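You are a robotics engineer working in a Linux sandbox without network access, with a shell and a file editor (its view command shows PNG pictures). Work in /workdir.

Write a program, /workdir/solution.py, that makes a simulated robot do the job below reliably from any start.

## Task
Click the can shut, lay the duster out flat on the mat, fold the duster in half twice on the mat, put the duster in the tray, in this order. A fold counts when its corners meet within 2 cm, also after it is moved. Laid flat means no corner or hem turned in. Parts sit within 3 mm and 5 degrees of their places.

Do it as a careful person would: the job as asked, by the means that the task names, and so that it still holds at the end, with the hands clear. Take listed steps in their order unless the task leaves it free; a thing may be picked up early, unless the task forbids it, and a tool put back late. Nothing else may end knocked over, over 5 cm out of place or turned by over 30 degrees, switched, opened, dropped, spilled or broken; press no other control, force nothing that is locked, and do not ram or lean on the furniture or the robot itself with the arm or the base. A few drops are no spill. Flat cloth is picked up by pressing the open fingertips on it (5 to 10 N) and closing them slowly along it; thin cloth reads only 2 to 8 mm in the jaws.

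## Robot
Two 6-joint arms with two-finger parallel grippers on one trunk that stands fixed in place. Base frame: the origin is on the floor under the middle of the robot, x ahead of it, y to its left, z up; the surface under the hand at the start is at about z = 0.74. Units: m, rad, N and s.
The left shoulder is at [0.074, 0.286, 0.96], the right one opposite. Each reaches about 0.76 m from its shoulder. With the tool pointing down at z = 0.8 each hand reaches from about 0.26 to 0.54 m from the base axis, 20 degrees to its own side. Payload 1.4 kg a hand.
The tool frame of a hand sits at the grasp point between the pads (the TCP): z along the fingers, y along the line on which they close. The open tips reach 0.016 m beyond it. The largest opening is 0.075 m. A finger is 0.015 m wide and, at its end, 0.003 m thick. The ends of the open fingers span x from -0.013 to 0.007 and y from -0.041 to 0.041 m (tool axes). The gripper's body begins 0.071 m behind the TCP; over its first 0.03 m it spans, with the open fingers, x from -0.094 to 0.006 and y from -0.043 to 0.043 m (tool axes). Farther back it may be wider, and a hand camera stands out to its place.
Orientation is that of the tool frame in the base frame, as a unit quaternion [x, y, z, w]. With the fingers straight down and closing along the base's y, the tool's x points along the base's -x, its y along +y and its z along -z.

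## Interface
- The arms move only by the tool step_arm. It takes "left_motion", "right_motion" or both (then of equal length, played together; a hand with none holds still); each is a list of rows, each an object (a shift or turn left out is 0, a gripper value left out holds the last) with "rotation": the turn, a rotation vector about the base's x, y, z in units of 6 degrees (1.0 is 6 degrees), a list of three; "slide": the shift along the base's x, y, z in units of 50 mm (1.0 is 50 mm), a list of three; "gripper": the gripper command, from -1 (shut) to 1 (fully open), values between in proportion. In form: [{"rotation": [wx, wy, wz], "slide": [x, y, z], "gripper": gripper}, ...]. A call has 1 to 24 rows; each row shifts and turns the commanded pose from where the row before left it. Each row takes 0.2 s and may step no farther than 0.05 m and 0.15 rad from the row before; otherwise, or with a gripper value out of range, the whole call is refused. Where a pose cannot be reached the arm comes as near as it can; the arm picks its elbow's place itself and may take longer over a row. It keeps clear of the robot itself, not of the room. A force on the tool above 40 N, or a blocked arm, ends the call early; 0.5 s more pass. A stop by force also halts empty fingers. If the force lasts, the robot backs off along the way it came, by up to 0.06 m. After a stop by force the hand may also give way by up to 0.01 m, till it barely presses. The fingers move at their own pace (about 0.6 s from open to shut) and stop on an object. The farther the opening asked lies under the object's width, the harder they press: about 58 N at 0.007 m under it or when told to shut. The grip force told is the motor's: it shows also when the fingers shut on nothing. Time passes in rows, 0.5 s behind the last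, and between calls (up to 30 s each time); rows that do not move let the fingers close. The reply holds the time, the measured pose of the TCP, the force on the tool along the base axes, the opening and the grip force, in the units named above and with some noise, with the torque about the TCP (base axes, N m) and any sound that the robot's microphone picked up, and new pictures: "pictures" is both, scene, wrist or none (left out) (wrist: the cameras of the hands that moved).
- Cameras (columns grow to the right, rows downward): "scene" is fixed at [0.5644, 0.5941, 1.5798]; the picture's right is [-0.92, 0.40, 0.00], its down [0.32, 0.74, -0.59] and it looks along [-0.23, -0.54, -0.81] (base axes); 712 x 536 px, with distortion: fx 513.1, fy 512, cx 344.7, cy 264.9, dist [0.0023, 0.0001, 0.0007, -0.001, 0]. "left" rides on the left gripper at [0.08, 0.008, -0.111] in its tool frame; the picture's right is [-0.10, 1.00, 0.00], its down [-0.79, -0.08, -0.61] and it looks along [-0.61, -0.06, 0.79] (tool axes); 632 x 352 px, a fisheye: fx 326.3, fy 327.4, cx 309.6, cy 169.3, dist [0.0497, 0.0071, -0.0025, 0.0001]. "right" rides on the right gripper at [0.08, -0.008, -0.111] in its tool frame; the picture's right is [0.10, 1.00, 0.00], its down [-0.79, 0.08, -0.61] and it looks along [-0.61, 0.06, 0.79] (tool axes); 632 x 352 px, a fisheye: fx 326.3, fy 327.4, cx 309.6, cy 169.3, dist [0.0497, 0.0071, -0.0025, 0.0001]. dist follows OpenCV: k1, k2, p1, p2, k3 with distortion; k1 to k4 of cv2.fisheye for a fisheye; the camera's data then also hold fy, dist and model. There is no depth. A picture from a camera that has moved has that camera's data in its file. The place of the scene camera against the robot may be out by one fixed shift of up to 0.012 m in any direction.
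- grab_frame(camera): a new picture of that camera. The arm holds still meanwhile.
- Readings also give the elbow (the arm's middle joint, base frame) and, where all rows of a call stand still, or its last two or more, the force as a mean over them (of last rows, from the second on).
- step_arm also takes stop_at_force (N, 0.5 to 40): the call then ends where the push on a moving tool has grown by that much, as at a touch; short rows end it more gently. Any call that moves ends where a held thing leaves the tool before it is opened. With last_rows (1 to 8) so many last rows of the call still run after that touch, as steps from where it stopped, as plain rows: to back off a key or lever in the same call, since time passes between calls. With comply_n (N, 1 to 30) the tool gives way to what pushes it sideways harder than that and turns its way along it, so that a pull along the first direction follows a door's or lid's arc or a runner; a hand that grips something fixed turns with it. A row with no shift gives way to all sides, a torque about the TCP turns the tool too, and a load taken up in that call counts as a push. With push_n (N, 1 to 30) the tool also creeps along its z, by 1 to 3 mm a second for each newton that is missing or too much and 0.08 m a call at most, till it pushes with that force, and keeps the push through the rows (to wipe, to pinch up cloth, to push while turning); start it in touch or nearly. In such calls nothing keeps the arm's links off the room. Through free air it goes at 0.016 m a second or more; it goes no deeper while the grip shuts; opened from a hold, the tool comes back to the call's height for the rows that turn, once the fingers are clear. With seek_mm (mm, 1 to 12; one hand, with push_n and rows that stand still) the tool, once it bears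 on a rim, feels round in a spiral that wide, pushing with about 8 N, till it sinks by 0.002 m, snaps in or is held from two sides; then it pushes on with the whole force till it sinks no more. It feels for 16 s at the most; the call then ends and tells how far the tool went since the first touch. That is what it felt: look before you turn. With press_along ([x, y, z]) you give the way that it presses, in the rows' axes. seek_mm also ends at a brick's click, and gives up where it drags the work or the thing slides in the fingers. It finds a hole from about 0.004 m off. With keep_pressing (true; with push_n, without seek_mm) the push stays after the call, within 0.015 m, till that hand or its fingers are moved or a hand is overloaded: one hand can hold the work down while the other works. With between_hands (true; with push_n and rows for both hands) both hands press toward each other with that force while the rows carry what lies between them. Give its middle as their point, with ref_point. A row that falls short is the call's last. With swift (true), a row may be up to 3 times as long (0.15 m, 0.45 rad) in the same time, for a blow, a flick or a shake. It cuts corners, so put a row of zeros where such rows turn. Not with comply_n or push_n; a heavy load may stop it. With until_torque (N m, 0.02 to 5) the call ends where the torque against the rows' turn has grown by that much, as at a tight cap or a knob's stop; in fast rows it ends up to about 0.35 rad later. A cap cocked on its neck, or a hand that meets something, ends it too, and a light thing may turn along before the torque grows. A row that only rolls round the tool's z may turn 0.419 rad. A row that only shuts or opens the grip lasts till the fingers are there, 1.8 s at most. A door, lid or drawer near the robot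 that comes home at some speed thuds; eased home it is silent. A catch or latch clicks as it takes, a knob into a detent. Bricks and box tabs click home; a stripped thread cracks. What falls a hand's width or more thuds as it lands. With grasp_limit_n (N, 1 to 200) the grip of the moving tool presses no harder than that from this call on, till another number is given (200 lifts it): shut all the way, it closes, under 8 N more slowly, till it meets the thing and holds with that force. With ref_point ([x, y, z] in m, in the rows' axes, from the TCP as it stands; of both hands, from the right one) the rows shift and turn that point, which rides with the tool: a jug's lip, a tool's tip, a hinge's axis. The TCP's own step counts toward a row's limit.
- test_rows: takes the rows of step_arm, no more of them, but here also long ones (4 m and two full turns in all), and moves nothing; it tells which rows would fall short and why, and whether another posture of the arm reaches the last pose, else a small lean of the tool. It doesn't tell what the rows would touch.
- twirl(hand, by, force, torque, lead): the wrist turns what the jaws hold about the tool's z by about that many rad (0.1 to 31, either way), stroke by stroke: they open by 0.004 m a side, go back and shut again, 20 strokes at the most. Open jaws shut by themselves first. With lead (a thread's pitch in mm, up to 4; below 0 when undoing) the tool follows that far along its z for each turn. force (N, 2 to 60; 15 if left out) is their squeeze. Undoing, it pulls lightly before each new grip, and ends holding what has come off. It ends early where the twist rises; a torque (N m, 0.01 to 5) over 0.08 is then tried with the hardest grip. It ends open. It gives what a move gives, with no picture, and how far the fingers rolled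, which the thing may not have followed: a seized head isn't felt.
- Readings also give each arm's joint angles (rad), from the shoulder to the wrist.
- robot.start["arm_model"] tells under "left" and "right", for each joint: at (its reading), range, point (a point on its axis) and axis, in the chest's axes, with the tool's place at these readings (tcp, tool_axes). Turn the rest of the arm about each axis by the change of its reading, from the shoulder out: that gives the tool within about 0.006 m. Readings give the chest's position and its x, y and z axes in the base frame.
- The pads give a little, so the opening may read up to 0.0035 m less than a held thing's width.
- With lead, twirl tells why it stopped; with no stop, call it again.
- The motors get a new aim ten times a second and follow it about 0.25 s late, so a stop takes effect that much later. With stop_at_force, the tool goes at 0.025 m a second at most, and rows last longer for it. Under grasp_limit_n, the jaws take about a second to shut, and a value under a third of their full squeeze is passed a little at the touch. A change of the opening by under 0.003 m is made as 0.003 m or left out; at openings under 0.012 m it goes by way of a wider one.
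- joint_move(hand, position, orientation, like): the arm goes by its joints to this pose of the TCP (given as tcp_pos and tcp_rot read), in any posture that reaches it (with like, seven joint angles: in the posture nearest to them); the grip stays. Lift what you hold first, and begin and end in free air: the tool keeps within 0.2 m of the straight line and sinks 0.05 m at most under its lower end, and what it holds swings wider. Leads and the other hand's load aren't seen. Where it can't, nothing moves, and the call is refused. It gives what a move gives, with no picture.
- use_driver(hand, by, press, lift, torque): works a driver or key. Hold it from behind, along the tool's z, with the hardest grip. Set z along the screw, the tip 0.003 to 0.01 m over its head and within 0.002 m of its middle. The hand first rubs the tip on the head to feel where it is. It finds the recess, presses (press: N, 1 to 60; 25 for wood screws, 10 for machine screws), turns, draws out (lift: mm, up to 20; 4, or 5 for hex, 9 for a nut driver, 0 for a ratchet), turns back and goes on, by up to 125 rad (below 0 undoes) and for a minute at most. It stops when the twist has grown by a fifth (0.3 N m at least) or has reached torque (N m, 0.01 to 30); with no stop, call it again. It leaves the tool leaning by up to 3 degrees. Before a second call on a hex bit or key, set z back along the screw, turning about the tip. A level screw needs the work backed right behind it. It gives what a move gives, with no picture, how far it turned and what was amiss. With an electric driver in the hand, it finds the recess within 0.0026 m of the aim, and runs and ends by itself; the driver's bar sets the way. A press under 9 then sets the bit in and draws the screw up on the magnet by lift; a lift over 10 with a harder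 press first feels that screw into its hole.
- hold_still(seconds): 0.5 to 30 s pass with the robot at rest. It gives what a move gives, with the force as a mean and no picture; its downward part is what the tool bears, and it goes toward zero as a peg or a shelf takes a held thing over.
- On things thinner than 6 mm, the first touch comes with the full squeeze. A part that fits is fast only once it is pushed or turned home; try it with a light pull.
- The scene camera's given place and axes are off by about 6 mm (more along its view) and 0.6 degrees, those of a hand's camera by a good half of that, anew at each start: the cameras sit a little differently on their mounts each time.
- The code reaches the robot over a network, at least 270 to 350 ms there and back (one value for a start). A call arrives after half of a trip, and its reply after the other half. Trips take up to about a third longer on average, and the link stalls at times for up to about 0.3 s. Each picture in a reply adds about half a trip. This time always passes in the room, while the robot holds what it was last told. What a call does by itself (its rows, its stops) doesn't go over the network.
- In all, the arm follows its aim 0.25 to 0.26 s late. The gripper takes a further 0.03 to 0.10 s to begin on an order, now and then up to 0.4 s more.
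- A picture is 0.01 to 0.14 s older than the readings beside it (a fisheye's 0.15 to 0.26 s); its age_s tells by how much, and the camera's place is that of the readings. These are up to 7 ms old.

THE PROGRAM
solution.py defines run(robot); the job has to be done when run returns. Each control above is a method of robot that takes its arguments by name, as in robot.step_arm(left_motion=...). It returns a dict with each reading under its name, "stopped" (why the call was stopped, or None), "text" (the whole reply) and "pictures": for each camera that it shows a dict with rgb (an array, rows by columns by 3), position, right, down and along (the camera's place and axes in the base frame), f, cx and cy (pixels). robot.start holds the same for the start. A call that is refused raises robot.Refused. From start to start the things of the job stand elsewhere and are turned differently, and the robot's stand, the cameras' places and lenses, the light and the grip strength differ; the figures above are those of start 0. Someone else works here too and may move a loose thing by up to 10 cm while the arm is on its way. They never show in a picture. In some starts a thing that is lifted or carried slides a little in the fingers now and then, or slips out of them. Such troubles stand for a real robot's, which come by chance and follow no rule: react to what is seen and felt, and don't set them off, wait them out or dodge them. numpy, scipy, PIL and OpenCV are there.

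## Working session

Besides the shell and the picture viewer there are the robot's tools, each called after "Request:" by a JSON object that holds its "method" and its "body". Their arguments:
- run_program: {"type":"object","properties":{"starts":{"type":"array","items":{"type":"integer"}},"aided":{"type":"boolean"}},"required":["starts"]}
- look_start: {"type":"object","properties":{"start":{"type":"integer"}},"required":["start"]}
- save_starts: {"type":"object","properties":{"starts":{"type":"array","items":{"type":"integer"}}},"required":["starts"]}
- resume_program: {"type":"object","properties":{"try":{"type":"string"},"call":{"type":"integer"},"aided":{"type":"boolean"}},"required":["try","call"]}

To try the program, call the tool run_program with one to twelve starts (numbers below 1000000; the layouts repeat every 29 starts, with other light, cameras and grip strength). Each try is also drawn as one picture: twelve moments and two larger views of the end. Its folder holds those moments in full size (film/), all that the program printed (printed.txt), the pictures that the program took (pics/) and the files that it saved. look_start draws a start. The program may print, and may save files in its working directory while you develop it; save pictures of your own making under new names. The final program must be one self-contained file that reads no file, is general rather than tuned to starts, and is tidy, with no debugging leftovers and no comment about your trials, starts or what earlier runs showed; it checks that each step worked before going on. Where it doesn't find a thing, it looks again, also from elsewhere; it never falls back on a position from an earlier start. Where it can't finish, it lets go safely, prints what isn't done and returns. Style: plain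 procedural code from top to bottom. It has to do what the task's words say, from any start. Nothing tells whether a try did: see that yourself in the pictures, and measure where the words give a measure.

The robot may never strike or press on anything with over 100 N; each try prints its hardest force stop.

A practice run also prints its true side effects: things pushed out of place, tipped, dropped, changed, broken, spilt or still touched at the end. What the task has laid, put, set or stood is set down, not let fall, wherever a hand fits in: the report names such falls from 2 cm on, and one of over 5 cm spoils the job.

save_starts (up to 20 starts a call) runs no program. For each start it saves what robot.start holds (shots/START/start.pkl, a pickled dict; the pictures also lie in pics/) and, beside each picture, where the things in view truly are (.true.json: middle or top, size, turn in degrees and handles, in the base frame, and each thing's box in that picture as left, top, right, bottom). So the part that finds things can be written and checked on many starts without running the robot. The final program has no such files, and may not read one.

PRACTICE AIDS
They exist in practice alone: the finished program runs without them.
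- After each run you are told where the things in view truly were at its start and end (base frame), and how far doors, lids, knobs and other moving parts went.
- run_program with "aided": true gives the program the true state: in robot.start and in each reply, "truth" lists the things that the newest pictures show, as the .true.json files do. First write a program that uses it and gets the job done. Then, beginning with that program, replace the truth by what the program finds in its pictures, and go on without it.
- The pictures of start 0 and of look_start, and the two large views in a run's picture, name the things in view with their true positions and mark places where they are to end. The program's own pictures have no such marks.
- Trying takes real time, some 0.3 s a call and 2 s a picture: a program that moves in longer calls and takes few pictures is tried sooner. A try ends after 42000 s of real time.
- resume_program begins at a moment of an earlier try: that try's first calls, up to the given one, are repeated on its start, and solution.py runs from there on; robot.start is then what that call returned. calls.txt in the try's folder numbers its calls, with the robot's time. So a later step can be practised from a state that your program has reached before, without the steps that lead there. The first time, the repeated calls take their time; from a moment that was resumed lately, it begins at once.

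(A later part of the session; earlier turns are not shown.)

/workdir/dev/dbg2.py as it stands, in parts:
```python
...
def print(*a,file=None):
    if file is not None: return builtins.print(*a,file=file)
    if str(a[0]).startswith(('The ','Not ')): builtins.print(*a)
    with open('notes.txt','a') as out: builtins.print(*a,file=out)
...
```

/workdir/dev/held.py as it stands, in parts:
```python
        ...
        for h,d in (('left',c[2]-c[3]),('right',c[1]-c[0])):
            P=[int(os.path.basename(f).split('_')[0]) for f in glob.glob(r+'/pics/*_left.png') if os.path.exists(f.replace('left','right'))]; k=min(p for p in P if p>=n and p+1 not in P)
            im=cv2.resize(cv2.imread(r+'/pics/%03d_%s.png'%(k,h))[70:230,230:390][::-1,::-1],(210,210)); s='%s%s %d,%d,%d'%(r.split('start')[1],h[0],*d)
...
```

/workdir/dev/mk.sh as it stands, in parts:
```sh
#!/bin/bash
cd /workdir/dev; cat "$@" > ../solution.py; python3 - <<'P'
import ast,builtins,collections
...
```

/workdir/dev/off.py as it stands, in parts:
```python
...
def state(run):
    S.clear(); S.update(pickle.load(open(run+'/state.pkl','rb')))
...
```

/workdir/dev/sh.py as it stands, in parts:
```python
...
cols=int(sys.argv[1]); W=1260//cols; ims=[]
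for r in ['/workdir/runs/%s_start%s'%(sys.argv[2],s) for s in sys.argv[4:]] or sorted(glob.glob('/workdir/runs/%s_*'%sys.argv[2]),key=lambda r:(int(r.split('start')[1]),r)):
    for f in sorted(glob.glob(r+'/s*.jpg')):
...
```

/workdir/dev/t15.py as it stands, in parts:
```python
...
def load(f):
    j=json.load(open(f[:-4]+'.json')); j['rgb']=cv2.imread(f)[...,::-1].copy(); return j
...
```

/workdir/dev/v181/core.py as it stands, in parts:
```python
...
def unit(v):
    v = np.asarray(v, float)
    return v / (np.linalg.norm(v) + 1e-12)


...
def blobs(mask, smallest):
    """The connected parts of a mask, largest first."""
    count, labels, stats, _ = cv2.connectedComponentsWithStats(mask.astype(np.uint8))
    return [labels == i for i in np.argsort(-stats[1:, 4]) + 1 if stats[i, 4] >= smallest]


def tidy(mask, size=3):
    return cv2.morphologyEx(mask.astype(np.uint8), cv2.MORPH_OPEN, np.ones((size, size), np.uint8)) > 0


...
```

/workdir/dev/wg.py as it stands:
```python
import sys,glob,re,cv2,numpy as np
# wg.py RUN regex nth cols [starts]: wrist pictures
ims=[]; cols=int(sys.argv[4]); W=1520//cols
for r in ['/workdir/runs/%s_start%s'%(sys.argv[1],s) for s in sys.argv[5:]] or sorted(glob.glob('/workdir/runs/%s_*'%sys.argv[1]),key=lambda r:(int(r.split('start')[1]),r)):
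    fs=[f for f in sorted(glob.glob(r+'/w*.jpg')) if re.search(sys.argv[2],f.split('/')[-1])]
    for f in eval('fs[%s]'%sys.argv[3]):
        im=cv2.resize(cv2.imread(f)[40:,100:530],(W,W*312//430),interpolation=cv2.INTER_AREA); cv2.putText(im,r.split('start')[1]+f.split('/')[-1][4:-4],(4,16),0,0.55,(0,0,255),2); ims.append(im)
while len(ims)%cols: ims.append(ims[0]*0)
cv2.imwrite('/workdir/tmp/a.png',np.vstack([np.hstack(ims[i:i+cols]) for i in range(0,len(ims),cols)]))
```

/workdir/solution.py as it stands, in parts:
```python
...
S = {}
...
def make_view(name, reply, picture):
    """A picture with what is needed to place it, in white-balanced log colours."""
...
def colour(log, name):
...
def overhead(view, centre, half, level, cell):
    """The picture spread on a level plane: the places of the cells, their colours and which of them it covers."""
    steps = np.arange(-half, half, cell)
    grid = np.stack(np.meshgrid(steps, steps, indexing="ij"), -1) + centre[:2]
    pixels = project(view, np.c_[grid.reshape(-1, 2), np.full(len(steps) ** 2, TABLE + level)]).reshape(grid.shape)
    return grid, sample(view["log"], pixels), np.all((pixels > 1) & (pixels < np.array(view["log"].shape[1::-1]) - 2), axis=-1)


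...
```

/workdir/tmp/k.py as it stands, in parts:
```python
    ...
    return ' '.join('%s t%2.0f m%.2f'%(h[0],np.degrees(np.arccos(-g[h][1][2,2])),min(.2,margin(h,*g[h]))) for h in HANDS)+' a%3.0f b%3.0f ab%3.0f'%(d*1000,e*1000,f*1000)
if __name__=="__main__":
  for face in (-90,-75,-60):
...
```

View /workdir/tmp/a.png

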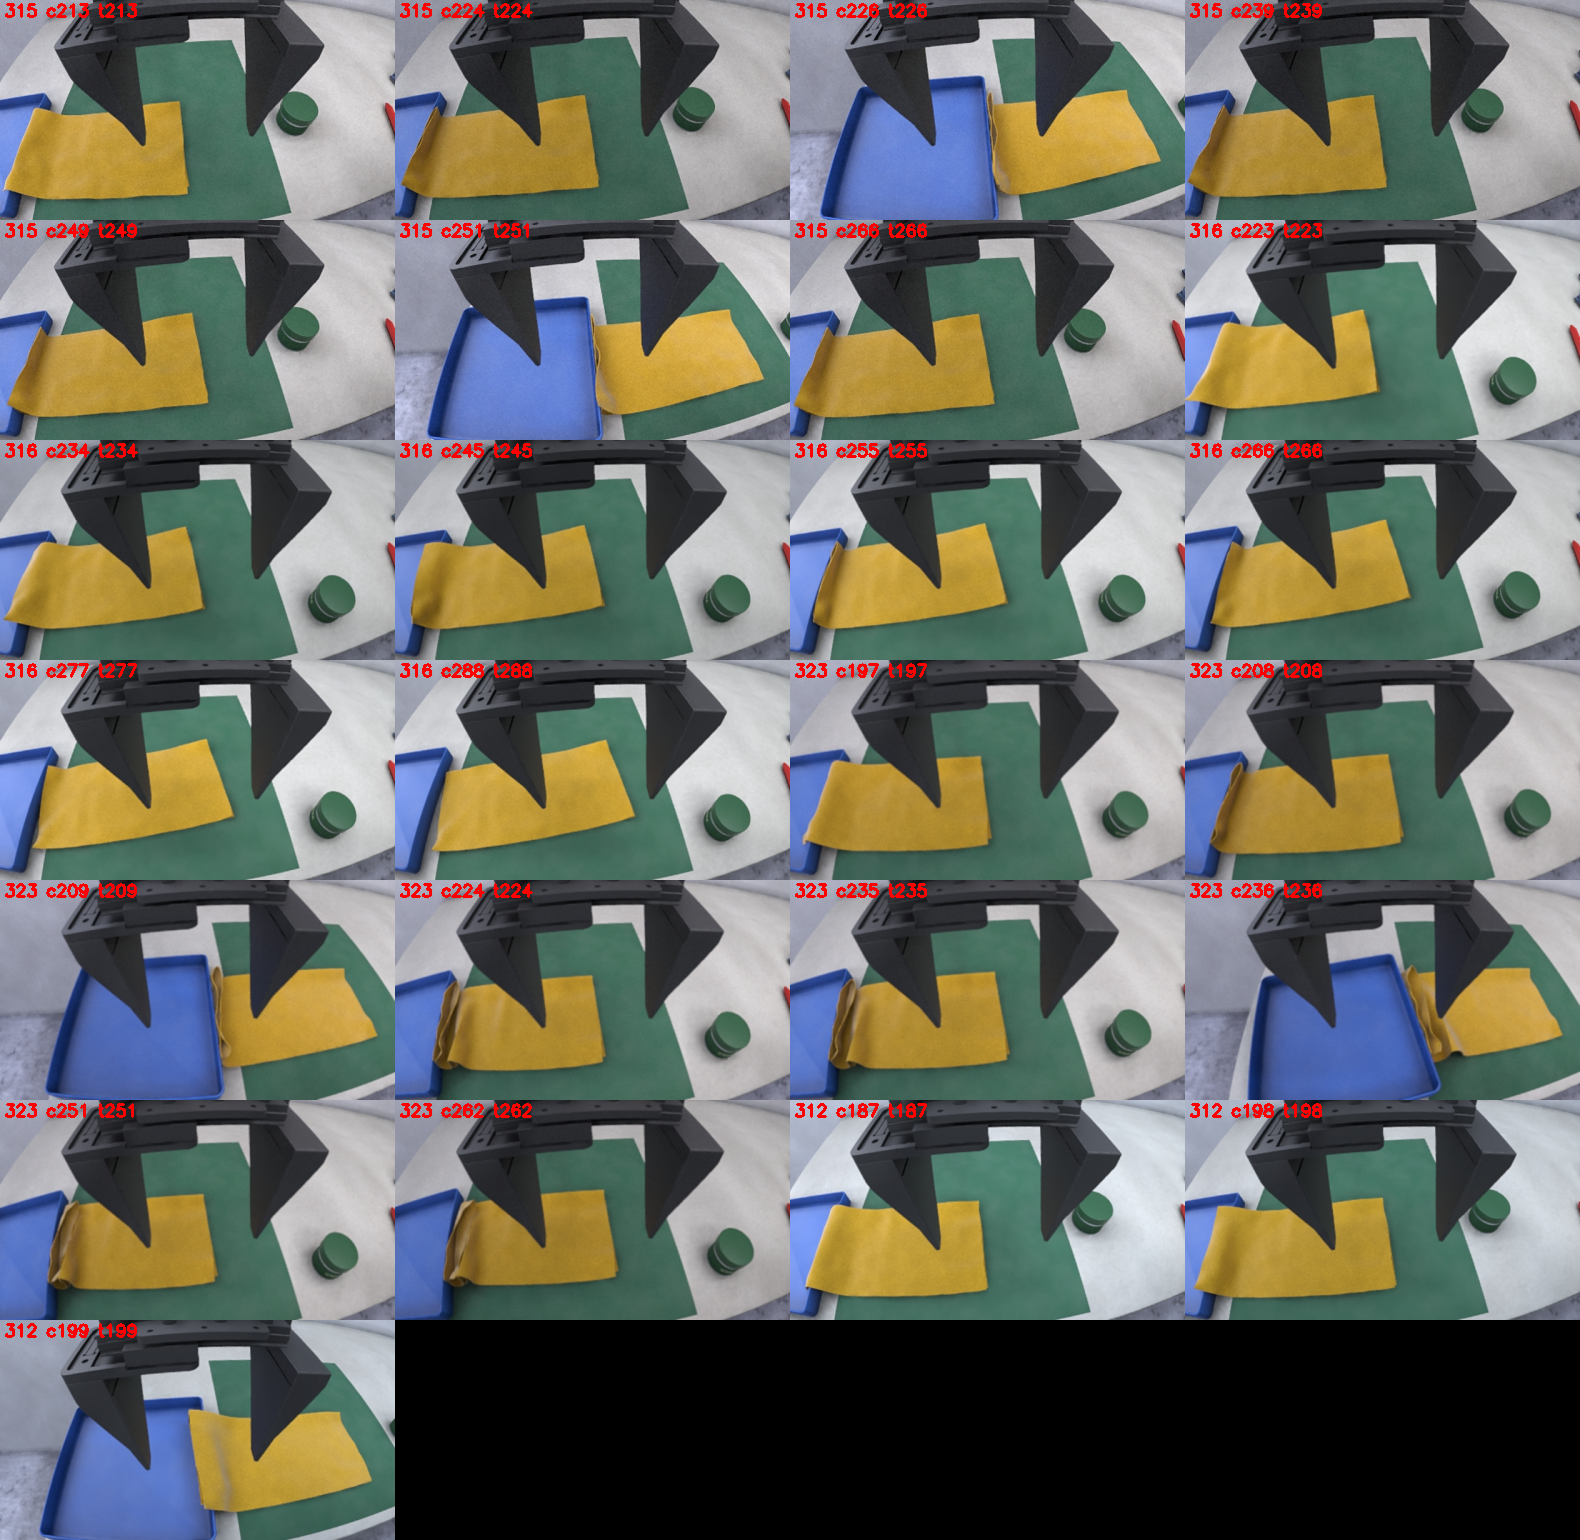

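```bash
cd /workdir/dev; grep -n '^def \|^[A-Z_]* = ' core.py things.py | cut -c1-150; sed -n '/^def views/,/^def look/p' core.py | head -150; sed -n '/^def hover/,/^def /p' cloth.py core.py
```

```text
core.py:6:HANDS = ("left", "right")
core.py:7:SIDE = {"left": 1.0, "right": -1.0}
core.py:8:OTHER = {"left": "right", "right": "left"}
core.py:9:UP = np.array([0.0, 0.0, 1.0])
core.py:10:TABLE = 0.74
core.py:11:OPEN = 0.075
core.py:12:DOWN_TOOL = np.diag([-1.0, 1.0, -1.0])
core.py:13:TIP = np.array([0.003, 0.0, 0.016])
core.py:14:ERROR_TERMS = 24
core.py:15:PATIENCE = 5000
core.py:17:S = {}
core.py:22:def unit(v):
core.py:27:def length(v):
core.py:31:def rot(v):
core.py:35:def rotvec(R):
core.py:39:def heading(v):
core.py:43:def direction(degrees):
core.py:47:def wrap(degrees, period=360.0):
core.py:51:def above(xy, level):
core.py:57:def tool(yaw, pitch=0.0):
core.py:62:def shoulder(hand):
core.py:66:def arm_chain(hand, p, R):
core.py:87:def error_basis(hand, p, R):
core.py:101:def read_pose(hand, reply=None):
core.py:106:def to_true(hand, p, R):
core.py:113:def to_read(hand, tip, R):
core.py:121:def pose(hand):
core.py:125:def aim(hand):
core.py:129:def hand_points(tip, R, width):
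core.py:137:def clearance(points, posts):
core.py:144:def margin(hand, tip, R):
core.py:153:def easiest(hand, tip, turns):
core.py:165:def posed(hand, tip, yaw, lean=0.0, most=35.0):
core.py:170:def reaching(hand, tip, R):
core.py:178:def line(hand, start, goal, step=0.03, rows=None):
core.py:188:def next_row(hand, goal):
core.py:204:def restart(hand):
core.py:209:def rebase(hand, change):
core.py:215:def play(paths, widths=None, **options):
core.py:242:def move(goals, step=0.04, widths=None, rest=0, **options):
core.py:249:def shift(hands, offset, step=0.03, **options):
core.py:253:def grip(hands, widths, **options):
core.py:257:def press(hands, width, rows, **options):
core.py:262:def opening(hand):
core.py:266:def height(hand):
core.py:270:def blocked(hand):
core.py:275:def settle(goals, tolerance=0.002, tries=3, loose=0.008):
core.py:289:def lower(hand, p, R, **options):
core.py:296:def travel(goals, level=0.12, widths=None, **options):
core.py:312:def shut(hands, rows=3, **options):
core.py:321:def holding(hands):
core.py:327:def lens(cam):
core.py:331:def rays(cam, pixels):
core.py:344:def pixels_of(cam, d):
core.py:358:def camera_pose(view, e=None):
core.py:366:def project(view, points):
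core.py:371:def on_plane(view, pixels, level=0.0):
core.py:378:def sample(image, pixels):
core.py:384:def make_view(name, reply, picture):
core.py:404:def colour(log, name):
core.py:417:def overhead(view, centre, half, level, cell):
core.py:425:def blobs(mask, smallest):
core.py:431:def tidy(mask, size=3):
core.py:435:def outline(mask):
core.py:447:def table_border(view, mask):
core.py:462:def mat_corners(mat=None):
core.py:467:def mat_pixels(view):
core.py:474:def edge_misfit(view, x, sides=None):
core.py:490:def calibrate(scales=(3.0, 1.5)):
core.py:510:def remember_edges(view):
core.py:517:def views(learn=True):
core.py:528:def parked(hand, swing=0.0):
core.py:534:def in_sight(hand, swing):
core.py:542:def picture_of(name):
core.py:546:def look():
core.py:561:def find_fingertips(hand, shots):
core.py:582:def begin(robot):
core.py:591:def out_of_time():
core.py:596:def find_mat(view):
core.py:609:def park(hands=HANDS):
core.py:619:def survey():
things.py:5:CAN = {"colour": "wax", "radius": 0.0255, "height": 0.038}
things.py:6:LID = {"colour": "greenish", "radius": 0.0285, "height": 0.012}
things.py:10:def ring_mean(image, inner, outer):
things.py:17:def find_disc(view, disc, centre, reach, level=None, beside=(0, 0)):
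things.py:45:def filled(mask):
things.py:53:def find_tray(view):
things.py:65:def ring(centre, radius, top):
things.py:69:def clutter(view, centre, reach):
things.py:76:def hand_view(hand):
things.py:80:def viewpoint(xy, R, distance):
things.py:84:def hover(hand, xy, R, distance, width=OPEN):
things.py:90:def overlook(hand, xy, distance=0.26):
things.py:96:def search(disc, hand, **options):
things.py:107:def search_tray():
things.py:116:def tray_posts(middle, turn):
def views(learn=True):
    """The pictures of the last reply; the mat's edges in them refine the calibration."""
    found = {name: make_view(name, S["reply"], picture) for name, picture in S["reply"].get("pictures", {}).items()}
    if learn:
        for name in HANDS:
            if name in found:
                remember_edges(found[name])
        calibrate()
    return found


def parked(hand, swing=0.0):
    """The hand's pose at rest, swung outward round the shoulder by so many degrees."""
    Z = rot([0, 0, np.radians(swing * SIDE[hand])])
    return shoulder(hand) + Z @ [0.16, 0.11 * SIDE[hand], 0.01], Z @ tool(20 * SIDE[hand])


def in_sight(hand, swing):
    """How many points of a parked arm stand between the scene camera and the work."""
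    eye = np.array(S["robot"].start["pictures"]["scene"]["position"])
    sights = np.vstack([hand_points(*parked(hand, swing), OPEN), arm_chain(hand, *parked(hand, swing))[0][2:]]) - eye
    shadows = eye[:2] + sights[:, :2] * (TABLE - eye[2]) / np.minimum(sights[:, 2:], -0.01)
    return np.all(np.abs(shadows - [0.42, 0.1]) < [0.24, 0.4], axis=1).sum()


def picture_of(name):
    return make_view(name, S["reply"], S["robot"].grab_frame(camera=name)["pictures"][name])


def look():
```

```bash
cd /workdir/dev; cat things.py | sed -n '1,119p'; for s in 316 315 323; do awk '/== once/{f=1} /== (twice|tray)/{if(f){exit}} f' ../runs/181_start$s/notes.txt | grep -E ' end|faces' | head -9; done
```

```text
# ---------------------------------------------------------------- finding things

CAN = {"colour": "wax", "radius": 0.0255, "height": 0.038}
LID = {"colour": "greenish", "radius": 0.0285, "height": 0.012}
TRAY_SIDE, TRAY_INSIDE, TRAY_HEIGHT = 0.225, 0.214, 0.03


def ring_mean(image, inner, outer):
    steps = np.arange(-int(outer), int(outer) + 1)
    far = np.hypot(*np.meshgrid(steps, steps))
    kernel = ((far >= inner) & (far <= outer)).astype(np.float32)
    return cv2.filter2D(image.astype(np.float32), -1, kernel / kernel.sum())


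def find_disc(view, disc, centre, reach, level=None, beside=(0, 0)):
    """The middle of a round top within reach of one point and clear of another, and how much of its rim shows (0 to 1)."""
    cell = 0.002 if reach > 0.2 else 0.001 if reach > 0.03 else 0.0005
    level, place = level or disc["height"], camera_pose(view)[0]
    grid, log, seen = overhead(view, centre, reach + disc["radius"] + 0.02, level, cell)
    log = cv2.GaussianBlur(log, (0, 0), 0.8)
    toward, drop = (place[:2] - centre[:2]) / cell, disc["height"] / (place[2] - TABLE - level + disc["height"])
    gx, gy = (cv2.Sobel(log, -1, *order) / (8000 * cell) for order in ((0, 1), (1, 0)))
    radius, score = disc["radius"] / cell, np.zeros(seen.shape, np.float32)
    for angle in range(0, 180, 6):
        c, s = direction(angle)
        edge = np.linalg.norm(c * gx + s * gy, axis=2) - np.linalg.norm(c * gy - s * gx, axis=2)
        edge = (np.clip(edge, 0, None) / (np.abs(edge) + 0.04) * seen).astype(np.float32)
        for spoke in (radius * direction(angle), -radius * direction(angle)):
            foot = reach < 0.03 and (toward - spoke) @ spoke > 0
            rims = [(spoke, 0.4), (spoke + drop * (toward - spoke), 0.6)] if foot else [(spoke, 1.0)]
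            for (x, y), weight in rims:
                score += weight / 60 * cv2.warpAffine(edge, np.float32([[1, 0, -y], [0, 1, -x]]), edge.shape)
    paint = colour(log, disc["colour"]) & seen
    score *= (ring_mean(paint, 0, 0.85 * radius) > 0.45) & (np.linalg.norm(grid - centre[:2], axis=2) < reach)
    score *= np.linalg.norm(grid - beside, axis=2) > 0.04
    if disc is CAN:
        score *= 1 - ring_mean(paint, 1.15 * radius, 1.35 * radius)
    best = np.unravel_index(score.argmax(), score.shape)
    near = np.clip(score - 0.85 * score[best], 0, None) * (np.linalg.norm(grid - grid[best], axis=2) < 0.005) + 1e-12
    return np.tensordot(near, grid, 2) / near.sum(), float(score[best])


def filled(mask):
    """A mask with the holes and bays of its parts filled in."""
    whole = np.zeros(mask.shape, np.uint8)
    for contour in cv2.findContours(mask.astype(np.uint8), cv2.RETR_EXTERNAL, cv2.CHAIN_APPROX_SIMPLE)[0]:
        cv2.fillConvexPoly(whole, cv2.convexHull(contour), 1)
    return whole > 0


def find_tray(view):
    """The tray's middle and turn, or None if the view does not show all of it."""
    cell, centre = 0.002, S["mat"][:2] + [0, 0.25]
    grid, foot, _ = overhead(view, centre, 0.36, 0.002, cell)
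    _, rim, seen = overhead(view, centre, 0.36, TRAY_HEIGHT, cell)
    for part in blobs(tidy(filled(colour(foot, "blue")) & filled(colour(rim, "blue") & seen)), 0.01 / cell ** 2):
        middle, size, turn = cv2.minAreaRect(grid[part].astype(np.float32))
        if np.abs(np.array(size) - TRAY_SIDE).max() < 0.022:
            return np.array(middle), wrap(turn, 90)
    return None


def ring(centre, radius, top):
    return np.array([above(centre + radius * direction(a), top) for a in range(0, 360, 15)])


def clutter(view, centre, reach):
    """Posts on the coloured things that lie round a point."""
    grid, log, seen = overhead(view, centre, reach, 0.005, 0.003)
    mask = tidy((np.ptp(log, axis=2) > 0.45) & (log.max(2) > 4) & ~colour(log, "green") & seen, 2)
    return np.c_[grid[mask], np.where(colour(log, "yellow")[mask], TABLE + 0.06, TABLE + 0.03)][::2]


def hand_view(hand):
    return views()[hand] if hand in S["reply"].get("pictures", {}) else picture_of(hand)


def viewpoint(xy, R, distance):
    return above(xy, 0.0) - distance * R[:, 2] + 0.5 * max(0, distance - 0.06) * R[:, 0]


def hover(hand, xy, R, distance, width=OPEN):
    """Look at a point from this far back along the fingers."""
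    travel({hand: reaching(hand, viewpoint(xy, R, distance), R)}, 0.1, {hand: width}, pictures="wrist")
    return hand_view(hand)


def overlook(hand, xy, distance=0.26):
    """Look down on a point from high up, leaning no more than the arm needs."""
    turns = [tool(heading(xy - shoulder(hand)[:2]) + off, pitch) for pitch in range(0, 45, 5) for off in (0, -45, 45, -90, 90)]
    return hover(hand, xy, max(turns, key=lambda R: min(0.2, margin(hand, viewpoint(xy, R, distance), R))), distance)


def search(disc, hand, **options):
    """Find a disc in the scene picture, or else by sweeping the hand's camera over the table."""
    centre = S["mat"][:2] + [0, -0.2]
    xy, score = find_disc(look(), disc, centre, 0.4, **options)
    for spot in centre + [(-0.08, -0.05), (0.06, -0.05), (-0.08, -0.25), (0.0, 0.12)]:
        if score > 0.35:
            break
        xy, score = find_disc(overlook(hand, spot, 0.2), disc, spot, 0.22, **options)
    return xy if score > 0.35 else None


def search_tray():
    """Find the tray in the scene picture, or else from high above with the left hand's camera."""
    tray = find_tray(look())
    for dx, dy in ((0.0, 0.3), (-0.06, 0.25), (0.06, 0.35)):
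        if tray is None:
            tray = find_tray(overlook("left", S["mat"][:2] + [dx, dy]))
    return tray


def tray_posts(middle, turn):
    along = np.linspace(-1, 1, 21)[:, None]
    return np.array([above(xy, TRAY_HEIGHT) for a in turn + np.arange(0, 360, 90)
                     for xy in middle + TRAY_SIDE / 2 * (direction(a) + along * direction(a + 90))])
 end 0 [0.461 0.15 ] [0. 0.]
 end 1 [0.342 0.148] [ 0.03  -0.002]
 faces over 9/2
 end 0 [0.461 0.15 ] [0. 0.]
 end 1 [0.344 0.139] [ 0.032 -0.011]
 faces over 5/11
 end 0 [0.461 0.15 ] [0. 0.]
 end 0 [0.313 0.15 ] [0. 0.]
 faces over 11/0
 end 1 [0.466 0.06 ] [0.007 0.008]
 end 1 [0.313 0.056] [0.003 0.003]
 faces over 16/4
 end 1 [0.473 0.045] [ 0.015 -0.007]
 end 1 [0.318 0.039] [ 0.008 -0.013]
 faces over 0/6
 end 1 [0.301 0.309] [-0.009 -0.013]
 end 0 [0.459 0.322] [0. 0.]
 faces MISS o 0.0
 end 1 [0.475 0.052] [0.009 0.004]
 end 1 [0.324 0.048] [0.006 0.001]
 faces over 13/3
 end 1 [0.482 0.039] [ 0.016 -0.009]
 end 1 [0.328 0.033] [ 0.011 -0.014]
 faces over -1/5
 end 1 [0.314 0.301] [-0.004 -0.015]
 end 0 [0.466 0.316] [0. 0.]
 faces MISS o 0.0
```

```bash
cd /workdir/dev; sed -n '358,432p' core.py; ls ../runs | sed 's/_start.*//' | sort | uniq -c | tail -14; cat ../runs/181_start315/pics/226_left.json
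```

```text
def camera_pose(view, e=None):
    """The camera's true place and axes."""
    if e is None:
        e = view["basis"] @ S["error"][view["name"]]
    E = rot(e[:3])
    return view["pivot"] + e[3:] + E @ (view["position"] - view["pivot"]), E @ view["axes"]


def project(view, points):
    place, axes = camera_pose(view)
    return pixels_of(view, (np.asarray(points, float).reshape(-1, 3) - place) @ axes)


def on_plane(view, pixels, level=0.0):
    """Where pixels lie on a level plane at this height over the table."""
    place, axes = camera_pose(view)
    d = rays(view, pixels) @ axes.T
    return place[:2] + d[:, :2] * ((TABLE + level - place[2]) / np.minimum(d[:, 2], -0.02))[:, None]


def sample(image, pixels):
    q = np.asarray(pixels, np.float32)
    flat = q.reshape(len(q), -1, 2)
    return cv2.remap(image, flat, None, cv2.INTER_LINEAR, borderMode=cv2.BORDER_REPLICATE).reshape(q.shape[:-1] + image.shape[2:])


def make_view(name, reply, picture):
    """A picture with what is needed to place it, in white-balanced log colours."""
    view = dict(picture, name=name, position=np.array(picture["position"], float))
    u, _, vt = np.linalg.svd(np.array([picture["right"], picture["down"], picture["along"]], float).T)
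    view["axes"] = u @ vt
    if name == "scene":
        view["pivot"], view["basis"] = view["position"], np.diag([0.01] * 3 + [0.01] * 3)
    else:
        view["pivot"], view["tool"] = read_pose(name, reply)
        view["basis"], view["opening"] = error_basis(name, view["pivot"], view["tool"]), reply[name + "_opening"]
    x = cv2.GaussianBlur(picture["rgb"].astype(np.float32), (0, 0), 0.8) + 4
    top = x.max(2)
    pale = (x.min(2) > 0.75 * top) & (top > np.percentile(top, 60)) & (top < 250)
    if name not in S["white"] and pale.sum() > 2000:
        S["white"][name] = np.median(x[pale], axis=0)
    white = S["white"].get(name, np.ones(3, np.float32))
    view["log"] = np.log(x * (white.mean() / white)).astype(np.float32)
    return view


def colour(log, name):
    r, g, b = log.transpose(2, 0, 1)
    if name == "green":
        return (g - r > 0.3) & (g - b > 0.08)
    if name == "greenish":
        return (g - r > 0.08) & (g - b > 0.06)
    if name == "wax":
        return (r - b > 0.2) & (r - g > -0.05) & (r - g < 0.6) & (g - b > 0.12)
    if name == "blue":
        return (b - r > 0.55) & (b - g > 0.35)
    return (r - b > 0.33) & ((r - g > 0.03) | (r > 5.45)) & (r - g < 0.6) & (g - b > 0.17)


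def overhead(view, centre, half, level, cell):
    """The picture spread on a level plane: the places of the cells, their colours and which of them it covers."""
    steps = np.arange(-half, half, cell)
    grid = np.stack(np.meshgrid(steps, steps, indexing="ij"), -1) + centre[:2]
    pixels = project(view, np.c_[grid.reshape(-1, 2), np.full(len(steps) ** 2, TABLE + level)]).reshape(grid.shape)
    return grid, sample(view["log"], pixels), np.all((pixels > 1) & (pixels < np.array(view["log"].shape[1::-1]) - 2), axis=-1)


def blobs(mask, smallest):
    """The connected parts of a mask, largest first."""
    count, labels, stats, _ = cv2.connectedComponentsWithStats(mask.astype(np.uint8))
    return [labels == i for i in np.argsort(-stats[1:, 4]) + 1 if stats[i, 4] >= smallest]


def tidy(mask, size=3):
    return cv2.morphologyEx(mask.astype(np.uint8), cv2.MORPH_OPEN, np.ones((size, size), np.uint8)) > 0
      1 167
     12 168
     12 169
      1 170
      1 171
      1 172
      1 173
      1 174
      1 175
      1 176
      1 177
      1 178
     12 180
     12 181
{"position": [0.2442, 0.3235, 0.9987], "right": [0.0679, 0.9975, -0.0168], "down": [0.8113, -0.0454, 0.5828], "along": [0.5807, -0.0533, -0.8124], "f": 326.3, "cx": 309.6, "cy": 169.3, "fy": 327.4, "dist": [0.0497, 0.0071, -0.0025, 0.0001], "model": "fisheye", "age_s": 0.222}
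```

```bash
cd /workdir/dev; cat > rimv.py <<'E'
import sys,glob,json,pickle
exec(open('../solution.py').read())
def raw(f):
    j=json.load(open(f[:-3]+'json')); v=dict(j,name='scene',position=np.array(j['position']),rgb=cv2.imread(f)[:,:,::-1].copy())
    S['white']={}; S['error']={'scene':np.zeros(6)}
    return make_view('scene',None,v)
def rim_views(run):
  for r in sorted(glob.glob('/workdir/runs/%s_*'%run)):
    for f in sorted(glob.glob(r+'/pics/*_left.png'),key=lambda f:int(f.split('/')[-1].split('_')[0])):
        j=json.load(open(f[:-3]+'json')); p=j['position']
        if abs(j['right'][1]-0.997)<0.01 and 0.2<p[0]<0.29 and 0.96<p[2]<1.03 and p[1]>0.0 and int(f.split('/')[-1].split('_')[0])>100: yield r,f,p
if __name__=='__main__':
  ims=[]
  for run in sys.argv[1:]:
    got=set()
    for r,f,p in rim_views(run):
        v=raw(f); c=np.array([0.385,p[1]-0.012])
        grid,log,seen=overhead(v,c,0.13,0.03,0.001)
        blue=colour(log,'blue')&seen; yel=colour(log,'yellow')&seen
        if blue[:,150:].mean()<0.3 or yel[:,:110].mean()<0.2 or r in got: continue
        got.add(r)
        im=overhead(dict(v,log=v['rgb']),c,0.13,0.03,0.001)[1][::-1,::-1,::-1][:,70:190].copy()
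        im=cv2.resize(im,None,fx=1.1,fy=1.1)
        cv2.putText(im,r.split('start')[1],(2,12),0,0.45,(255,255,255),1); ims.append(im)
  while len(ims)%12: ims.append(ims[0]*0)
  cv2.imwrite('/workdir/tmp/a.png',np.vstack([np.hstack(ims[i:i+12]) for i in range(0,len(ims),12)]))
E
time python3 rimv.py 181 169 168; for r in 168 169; do for d in ../runs/${r}_*; do echo -n "${d##*start}: "; cat $d/printed.txt $d/notes.txt 2>/dev/null | grep -E 'faces (o|M)' | sed 's/faces//' | head -8| tr '\n' '|'; echo; done; done
```

```text
212:   over 19/7|  over 5/9|  over 5/9|  over 5/9|  over 5/10|
213:   over 16/1|  over 1/1|  o 2.4|
214: 
215:   over 19/-0|  over 3/2|  MISS o 0.0|  over 6/4|  over 4/4|  over 4/4|
216:   over 20/1|  over 1/3|  o 2.1|
217:   over 14/4|  over 4/5|  over 4/6|  over 3/6|  over 3/6|  over 13/5|  over 9/-1|  over 8/-3|
218:   over 15/4|  over 3/6|  over 4/6|  over 3/6|  over 4/6|  over 20/5|  over 2/6|  o 2.3|
219:   over 17/6|  over 3/7|  o 2.2|
220:   over 14/9|  over 4/11|  over 5/12|  over 5/11|  over 5/11|
221:   over 15/7|  over 1/11|  o 2.3|
222:   over 18/1|  over 3/3|  over 4/3|  over 4/3|  over 5/3|
223:   over 18/4|  over 0/3|  o 2.4|
224:   over 17/7|  over 1/9|  o 2.5|
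225:   over 18/7|  over -2/9|  o 2.5|
226:   over 11/-0|  over 4/13|  over 1/19|  o 1.6|
227:   over 16/-5|  over 2/-2|  o 2.4|
228: 
229:   over 10/11|  over 1/11|  o 2.6|
230:   over 19/-1|  over -1/3|  o 2.2|
231:   over 17/-6|  over -1/-4|  o 2.6|
232:   over 14/5|  over 0/8|  o 2.3|
233:   over 13/2|  over 1/5|  o 2.4|
234:   over 17/-0|  over -0/2|  o 2.4|
235:   over 17/-2|  over -2/-2|  o 2.2|
real	0m6.780s
user	0m5.621s
sys	0m0.264s
```

View /workdir/tmp/a.png

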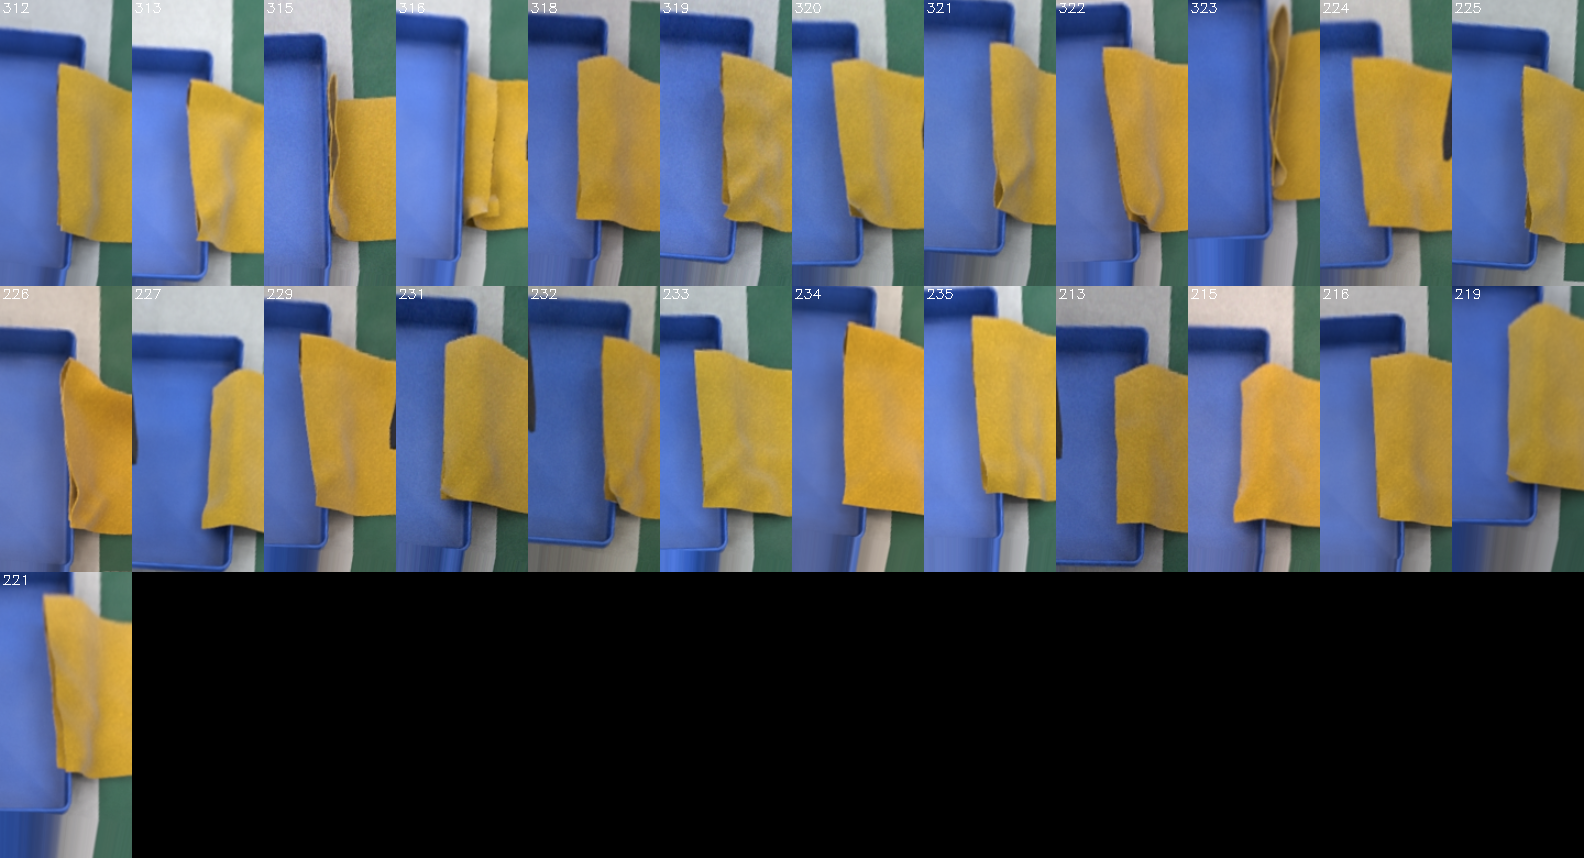

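```bash
cd /workdir/dev; cat > rimw.py <<'E'
from rimv import *
import rimv
ims=[]
for run in sys.argv[1:]:
    count={}
    for r,f,p in rim_views(run):
        v=raw(f); c=np.array([0.385,p[1]+0.257])
        grid,log,seen=overhead(v,c,0.13,0.03,0.001)
        blue=colour(log,'blue')&seen; yel=colour(log,'yellow')&seen
        if blue[:,140:170].mean()<0.1 or yel[:,60:110].mean()<0.3 or count.get(r,0)>=2: continue
        count[r]=count.get(r,0)+1
        im=overhead(dict(v,log=v['rgb']),c,0.13,0.03,0.001)[1][::-1,::-1,::-1][:,80:180].copy()
        cv2.putText(im,r.split('start')[1]+'/%d'%count[r],(2,12),0,0.45,(255,255,255),1); ims.append(im)
while len(ims)%16: ims.append(ims[0]*0)
cv2.imwrite('/workdir/tmp/a.png',np.vstack([np.hstack(ims[i:i+16]) for i in range(0,len(ims),16)]))
E
time python3 rimw.py 181 169 168
```

```text
real	0m6.307s
user	0m5.756s
sys	0m0.217s
```

View /workdir/tmp/a.png

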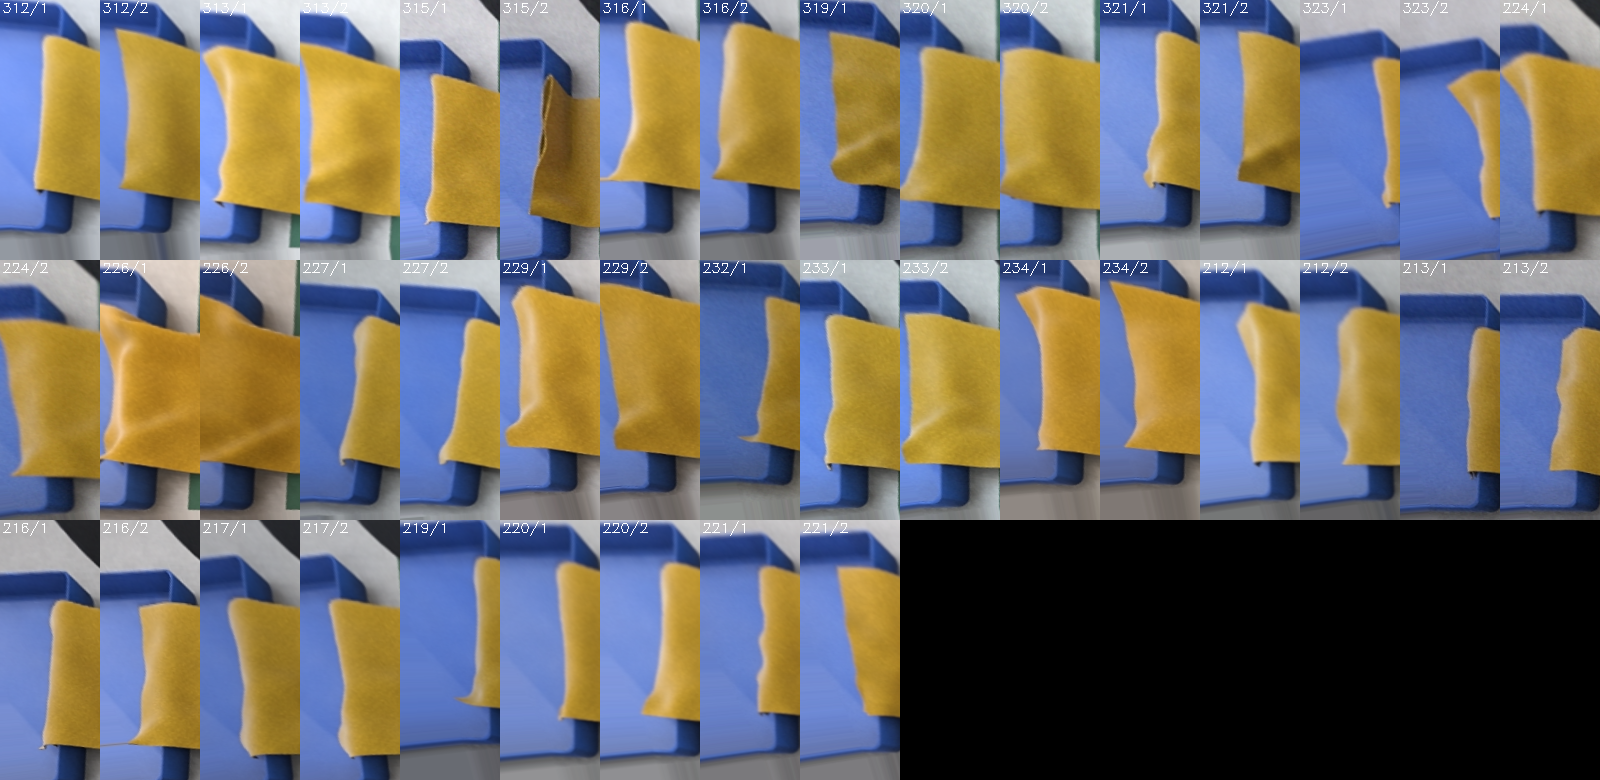

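```bash
cd /workdir/dev; for s in 312 313 314 315 316 317 318 319 320 321 322 323; do echo -n "$s: "; awk '/== once/{exit} 1' ../runs/181_start$s/notes.txt | grep -E ' middle|gap once' | sed 's/got [-0-9]*//; s/:[-0-9]*//' | tr '\n' '|'; python3 -c "
import pickle; S=pickle.load(open('../runs/181_start$s/state.pkl','rb')); print(S['mat'].round(3), S['tray'][0].round(3), round(S['tray'][1],1))"; done; python3 wg.py 181 once :1 6; grep -E 'lay_strip|fold_once' ../runs/181_start316/log.txt | head -14 | cut -c1-170
```

```text
312:  middle r  surplus -2| middle l  surplus 0| gap once 1 e0|[0.464 0.105 0.003 0.192 0.175] [0.391 0.423] 0.0
313:  middle r  surplus -4| middle l  surplus -1| gap once 18 e0|[ 0.464  0.102 -0.004  0.192  0.175] [0.388 0.413] 0.0
314:  middle r  surplus 6| middle l  surplus 0| gap once 6 e0|[ 0.466  0.202 -0.002  0.192  0.175] [0.392 0.514] -2.2
315:  middle r  surplus 1| middle l  surplus -5| gap once 2 e0|[ 0.461  0.105 -0.     0.192  0.175] [0.385 0.419] 0.0
316:  middle r  surplus -2| middle l  surplus -5| gap once 18 e0|[0.454 0.202 0.005 0.193 0.175] [0.387 0.515] 0.0
317:  middle r  surplus 4| middle l  surplus -3| gap once 3 e4|[ 0.401  0.053 -0.003  0.193  0.176] [0.391 0.37 ] -1.5
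318:  middle r  surplus 7| middle l  surplus -1| gap once 1 e0|[ 0.354  0.    -0.002  0.193  0.176] [0.383 0.313] 0.0
319:  middle r  surplus 1| middle l  surplus -6| gap once 1 e0|[ 0.408  0.054 -0.001  0.193  0.176] [0.389 0.371] 0.0
320:  middle r  surplus 1| middle l  surplus -0| gap once 5 e0|[ 0.409  0.054 -0.006  0.192  0.176] [0.391 0.374] 0.0
321:  middle r  surplus 0| middle l  surplus -3| gap once 8 e0|[0.458 0.057 0.008 0.193 0.175] [0.388 0.373] 0.0
322:  middle r  surplus 2| middle l  surplus -4| gap once 1 e4|[ 0.456  0.003 -0.002  0.194  0.177] [0.384 0.32 ] 0.0
323:  middle r  surplus 3| middle l  surplus -4| gap once 7 e0|[0.452 0.102 0.003 0.192 0.175] [0.383 0.418] 0.0
351 take_side<fold_once r [424  69  30] d[0 3 6] y89 p14 r-0.5 f[ 2  3 -1] o2.3  
376 take_side<fold_once l [422 346  30] d[2 3 1] y-91 p-0 r-1.0 f[ 0 -1 -2] o2.3  
380 sweep<fold_once l [424 344 200] d[2 2 0] y-91 p-0 r-1.1 f[ 0  0 -2] o2.3 r [427  71 195] d[-1  5  5] y87 p19 r-17.3 f[-1 -1 -1] o2.3  
382 sweep<lay_strip l [237 336 201] d[ 1  3 -1] y-88 p-1 r-0.9 f[1 1 1] o2.3 r [240  63 193] d[-1  5  7] y90 p8 r-3.9 f[2 4 1] o2.3  
386 sweep<lay_strip l [430 334  18] d[ 4  4 -2] y-90 p-0 r-1.0 f[-4  0 -1] o2.3 r [434  59  11] d[0 9 5] y89 p10 r-9.0 f[-1  0  2] o2.3  
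388 lay_strip<fold_once l [436 334  11] d[ 3  5 -2] y-91 p-0 r-1.2 f[-3  0  1] o2.3 r [438  63   9] d[1 5 3] y89 p10 r-9.4 f[-4 -4  2] o2.3  
389 settle<lay_strip l [439 338   9] d[ 3  5 -1] y-90 p0 r-0.2 f[0 0 1] o2.3 r [440  69  11] d[0 4 4] y90 p9 r-8.9 f[-5 -4  1] o2.3  
392 sweep<fold_once l [348 342 200] d[3 2 0] y-91 p-0 r-0.8 f[-2  0 -1] o2.3 r [350  67 196] d[1 6 4] y89 p13 r-9.4 f[ 0  0 -1] o2.3  
395 sweep<lay_strip l [236 432 199] d[3 4 1] y-64 p-0 r-1.1 f[2 1 1] o2.3 r [239 158 194] d[0 7 6] y89 p22 r-8.2 f[-1 -4 -2] o2.3  
398 sweep<lay_strip l [429 433  43] d[ 4  3 -1] y-80 p-0 r-1.0 f[-4 -1  0] o2.3 r [434 156  36] d[0 8 6] y86 p24 r-17.9 f[ 0 -1  2] o2.3  
400 lay_strip<fold_once l [436 429  37] d[ 3  3 -2] y-81 p-0 r-1.2 f[-4 -1  1] o2.3 r [437 160  11] d[2 8 5] y86 p24 r-18.5 f[-2 -4  1] o2.3  
402 settle<lay_strip l [437 432  32] d[5 4 1] y-81 p-0 r-0.3 f[ 0 -1  0] o2.3 r [442 169  18] d[-1  7  3] y86 p23 r-18.7 f[-4 -6  0] o2.3  
403 fold_once<fold_and_stow l [434 431  33] d[7 5 3] y-81 p0 r-0.8 f[0 0 0] o16.3 r [441 168  18] d[-1  8  5] y86 p23 r-18.7 f[-3 -4  0] o16.0  
405 fold_once<fold_and_stow l [474 433  39] d[ 4  3 -2] y-81 p-0 r0.3 f[-5 -1  0] o16.3 r [475 170  17] d[1 6 8] y83 p29 r-24.0 f[ 4  6 -1] o16.0  
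```

View /workdir/tmp/a.png

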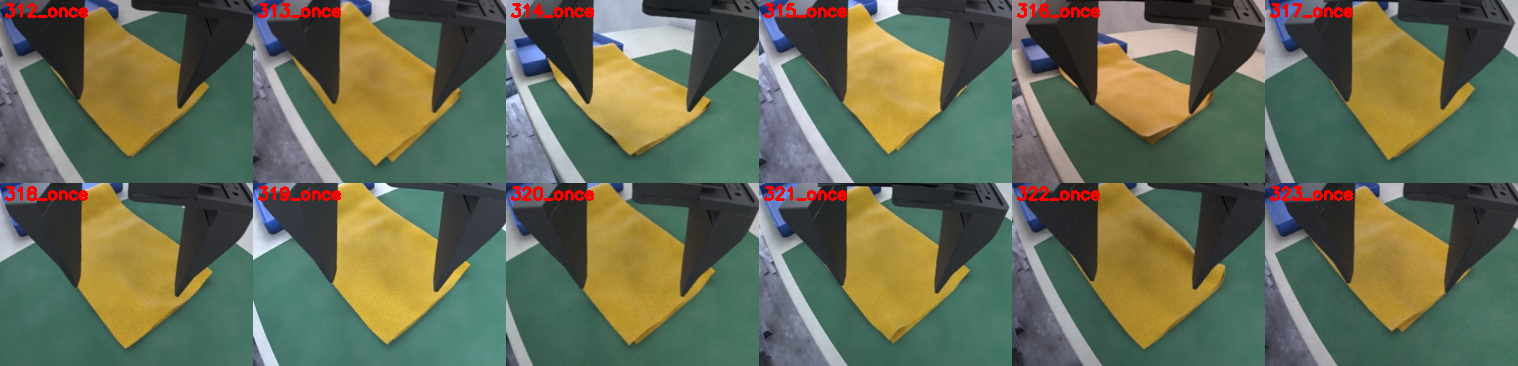

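```bash
cd /workdir/dev; cat > rimm.py <<'E'
from rimv import *
def measure(v,c):
    grid,log,seen=overhead(v,c,0.13,0.03,0.0005)
    blue=tidy(colour(log,'blue')&seen); yel=tidy(colour(log,'yellow')&seen)
    hull=cv2.convexHull(grid[blobs(blue,100)[0]].astype(np.float32))[:,0]
    E=[(hull[i],hull[i-1]) for i in range(len(hull))]
    a,b=max((e for e in E if max(e[0][1],e[1][1])<c[1]+0.04),key=lambda e:abs(e[0][0]-e[1][0]))
    if a[0]>b[0]: a,b=b,a
    u=unit(b-a); n=np.array([-u[1],u[0]]); P=grid[blobs(yel,100)[0]]-a; s,d=P@u,P@n
    if not (d>0.002).any(): return [0]
    s0=s[d>0.001].min()
    return [d[np.abs(s-s0-k)<0.002].max()*1000 if (np.abs(s-s0-k)<0.002).any() else 0 for k in (0.006,0.02,0.035,0.05,0.08,0.13)]
for run in sys.argv[1:]:
    for r,f,p in rim_views(run):
        v=raw(f); c=np.array([0.385,p[1]-0.012])
        grid,log,seen=overhead(v,c,0.13,0.03,0.001)
        blue=colour(log,'blue')&seen; yel=colour(log,'yellow')&seen
        if blue[:,150:].mean()<0.15 or yel[:,:110].mean()<0.15: continue
        print(r[14:],f.split('/')[-1][:4],np.round(measure(v,c)))
E
python3 rimm.py 181 169 168; grep -vE '^ (ends|end|tail|next)' ../runs/169_start224/printed.txt ../runs/169_start224/notes.txt 2>/dev/null | tail -32 | cut -d: -f2- | cut -c1-200; diff v168/fold.py fold.py | grep -E 'far|carry_hem|slip|take_faces' 
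```

```text
 middle l got -1 surplus -3:-5
#10 onmat 0.49 [[329, 3, 1], [310, 8, 7], [309, 302, 8], [319, 300, 1]]
#11 released 0.48 [[334, 113, 1], [322, 115, 6], [313, 393, 12], [322, 380, 5]]
#12 oncer 0.48 [[335, 112, 1], [323, 114, 6], [314, 392, 12], [323, 379, 5]]
 gap 6 e0
== once t=402
 faces over 17/7
#14 drawn 0.49 [[337, 94, 1], [325, 97, 6], [309, 381, 40], [318, 382, 28]]
 faces L [[15, 40], [16, 28]]
 faces over 1/9
 faces o 2.5
 faces behind 0.00/1.00
#20 lifted 0.39 [[337, 93, 1], [325, 95, 6], [306, 262, 79], [314, 274, 81]]
#22 coming 0.25 [[337, 92, 1], [325, 94, 4], [318, 90, 8], [326, 93, 18]]
#24 free 0.26 [[337, 92, 1], [325, 94, 4], [318, 90, 5], [325, 91, 14]]
square? 0.247 [0.152 0.154]
#25 truly 0.26 [[337, 92, 1], [325, 94, 4], [318, 90, 5], [325, 91, 14]]
#26 twicer 0.26 [[337, 92, 1], [325, 94, 4], [318, 90, 5], [325, 91, 14]]
 gap 9 e0
square? 0.248 [0.154 0.154]
#27 truly 0.26 [[337, 92, 1], [325, 94, 4], [318, 90, 5], [325, 91, 14]]
== twice t=484
 scoop slid 0 o 4.7
#30 scooped 0.24 [[340, 93, 1], [328, 95, 3], [320, 92, 5], [328, 92, 12]]
#31 rim 0.18 [[361, 380, 5], [350, 376, 8], [344, 370, 12], [338, 383, 16]]
== stowed t=522
square? 0.255 [0.16  0.151]
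#32 truly 0.26 [[359, 380, 5], [348, 377, 9], [340, 371, 12], [334, 386, 15]]
#33 trayl 0.26 [[359, 380, 5], [348, 377, 9], [340, 371, 12], [334, 386, 15]]
 gap 13 e0
#34 home 0.26 [[360, 348, 5], [350, 353, 9], [341, 354, 12], [345, 369, 15]]
The job is done.
<     far = 2 * (a - start) @ way - STRIP + 0.002
<     carry_hem(hand, start, way, [(0.11, 0.075, 0), (far - 0.06, 0.055, -30), (far - 0.015, 0.025, -38)])
>     far = (a - start) @ way - 0.008
>     carry_hem(hand, start, way, [(0.13, 0.065, -17, -2), (far - 0.06, 0.053, -32, 8), (far - 0.015, 0.025, -38, 25)])
<     """Pinch the top of the folded duster and carry it so far to the left or right."""
<     R, far = posed("left", above(spot, 0), 0)[1], abs(by)
<         carry("left", spot, np.array([0, by / far]), 0, [(0.02, 0.055), (0.1, 0.1), (far - 0.1, 0.08), (far - 0.02, 0.025), (far, 0.012)])
```

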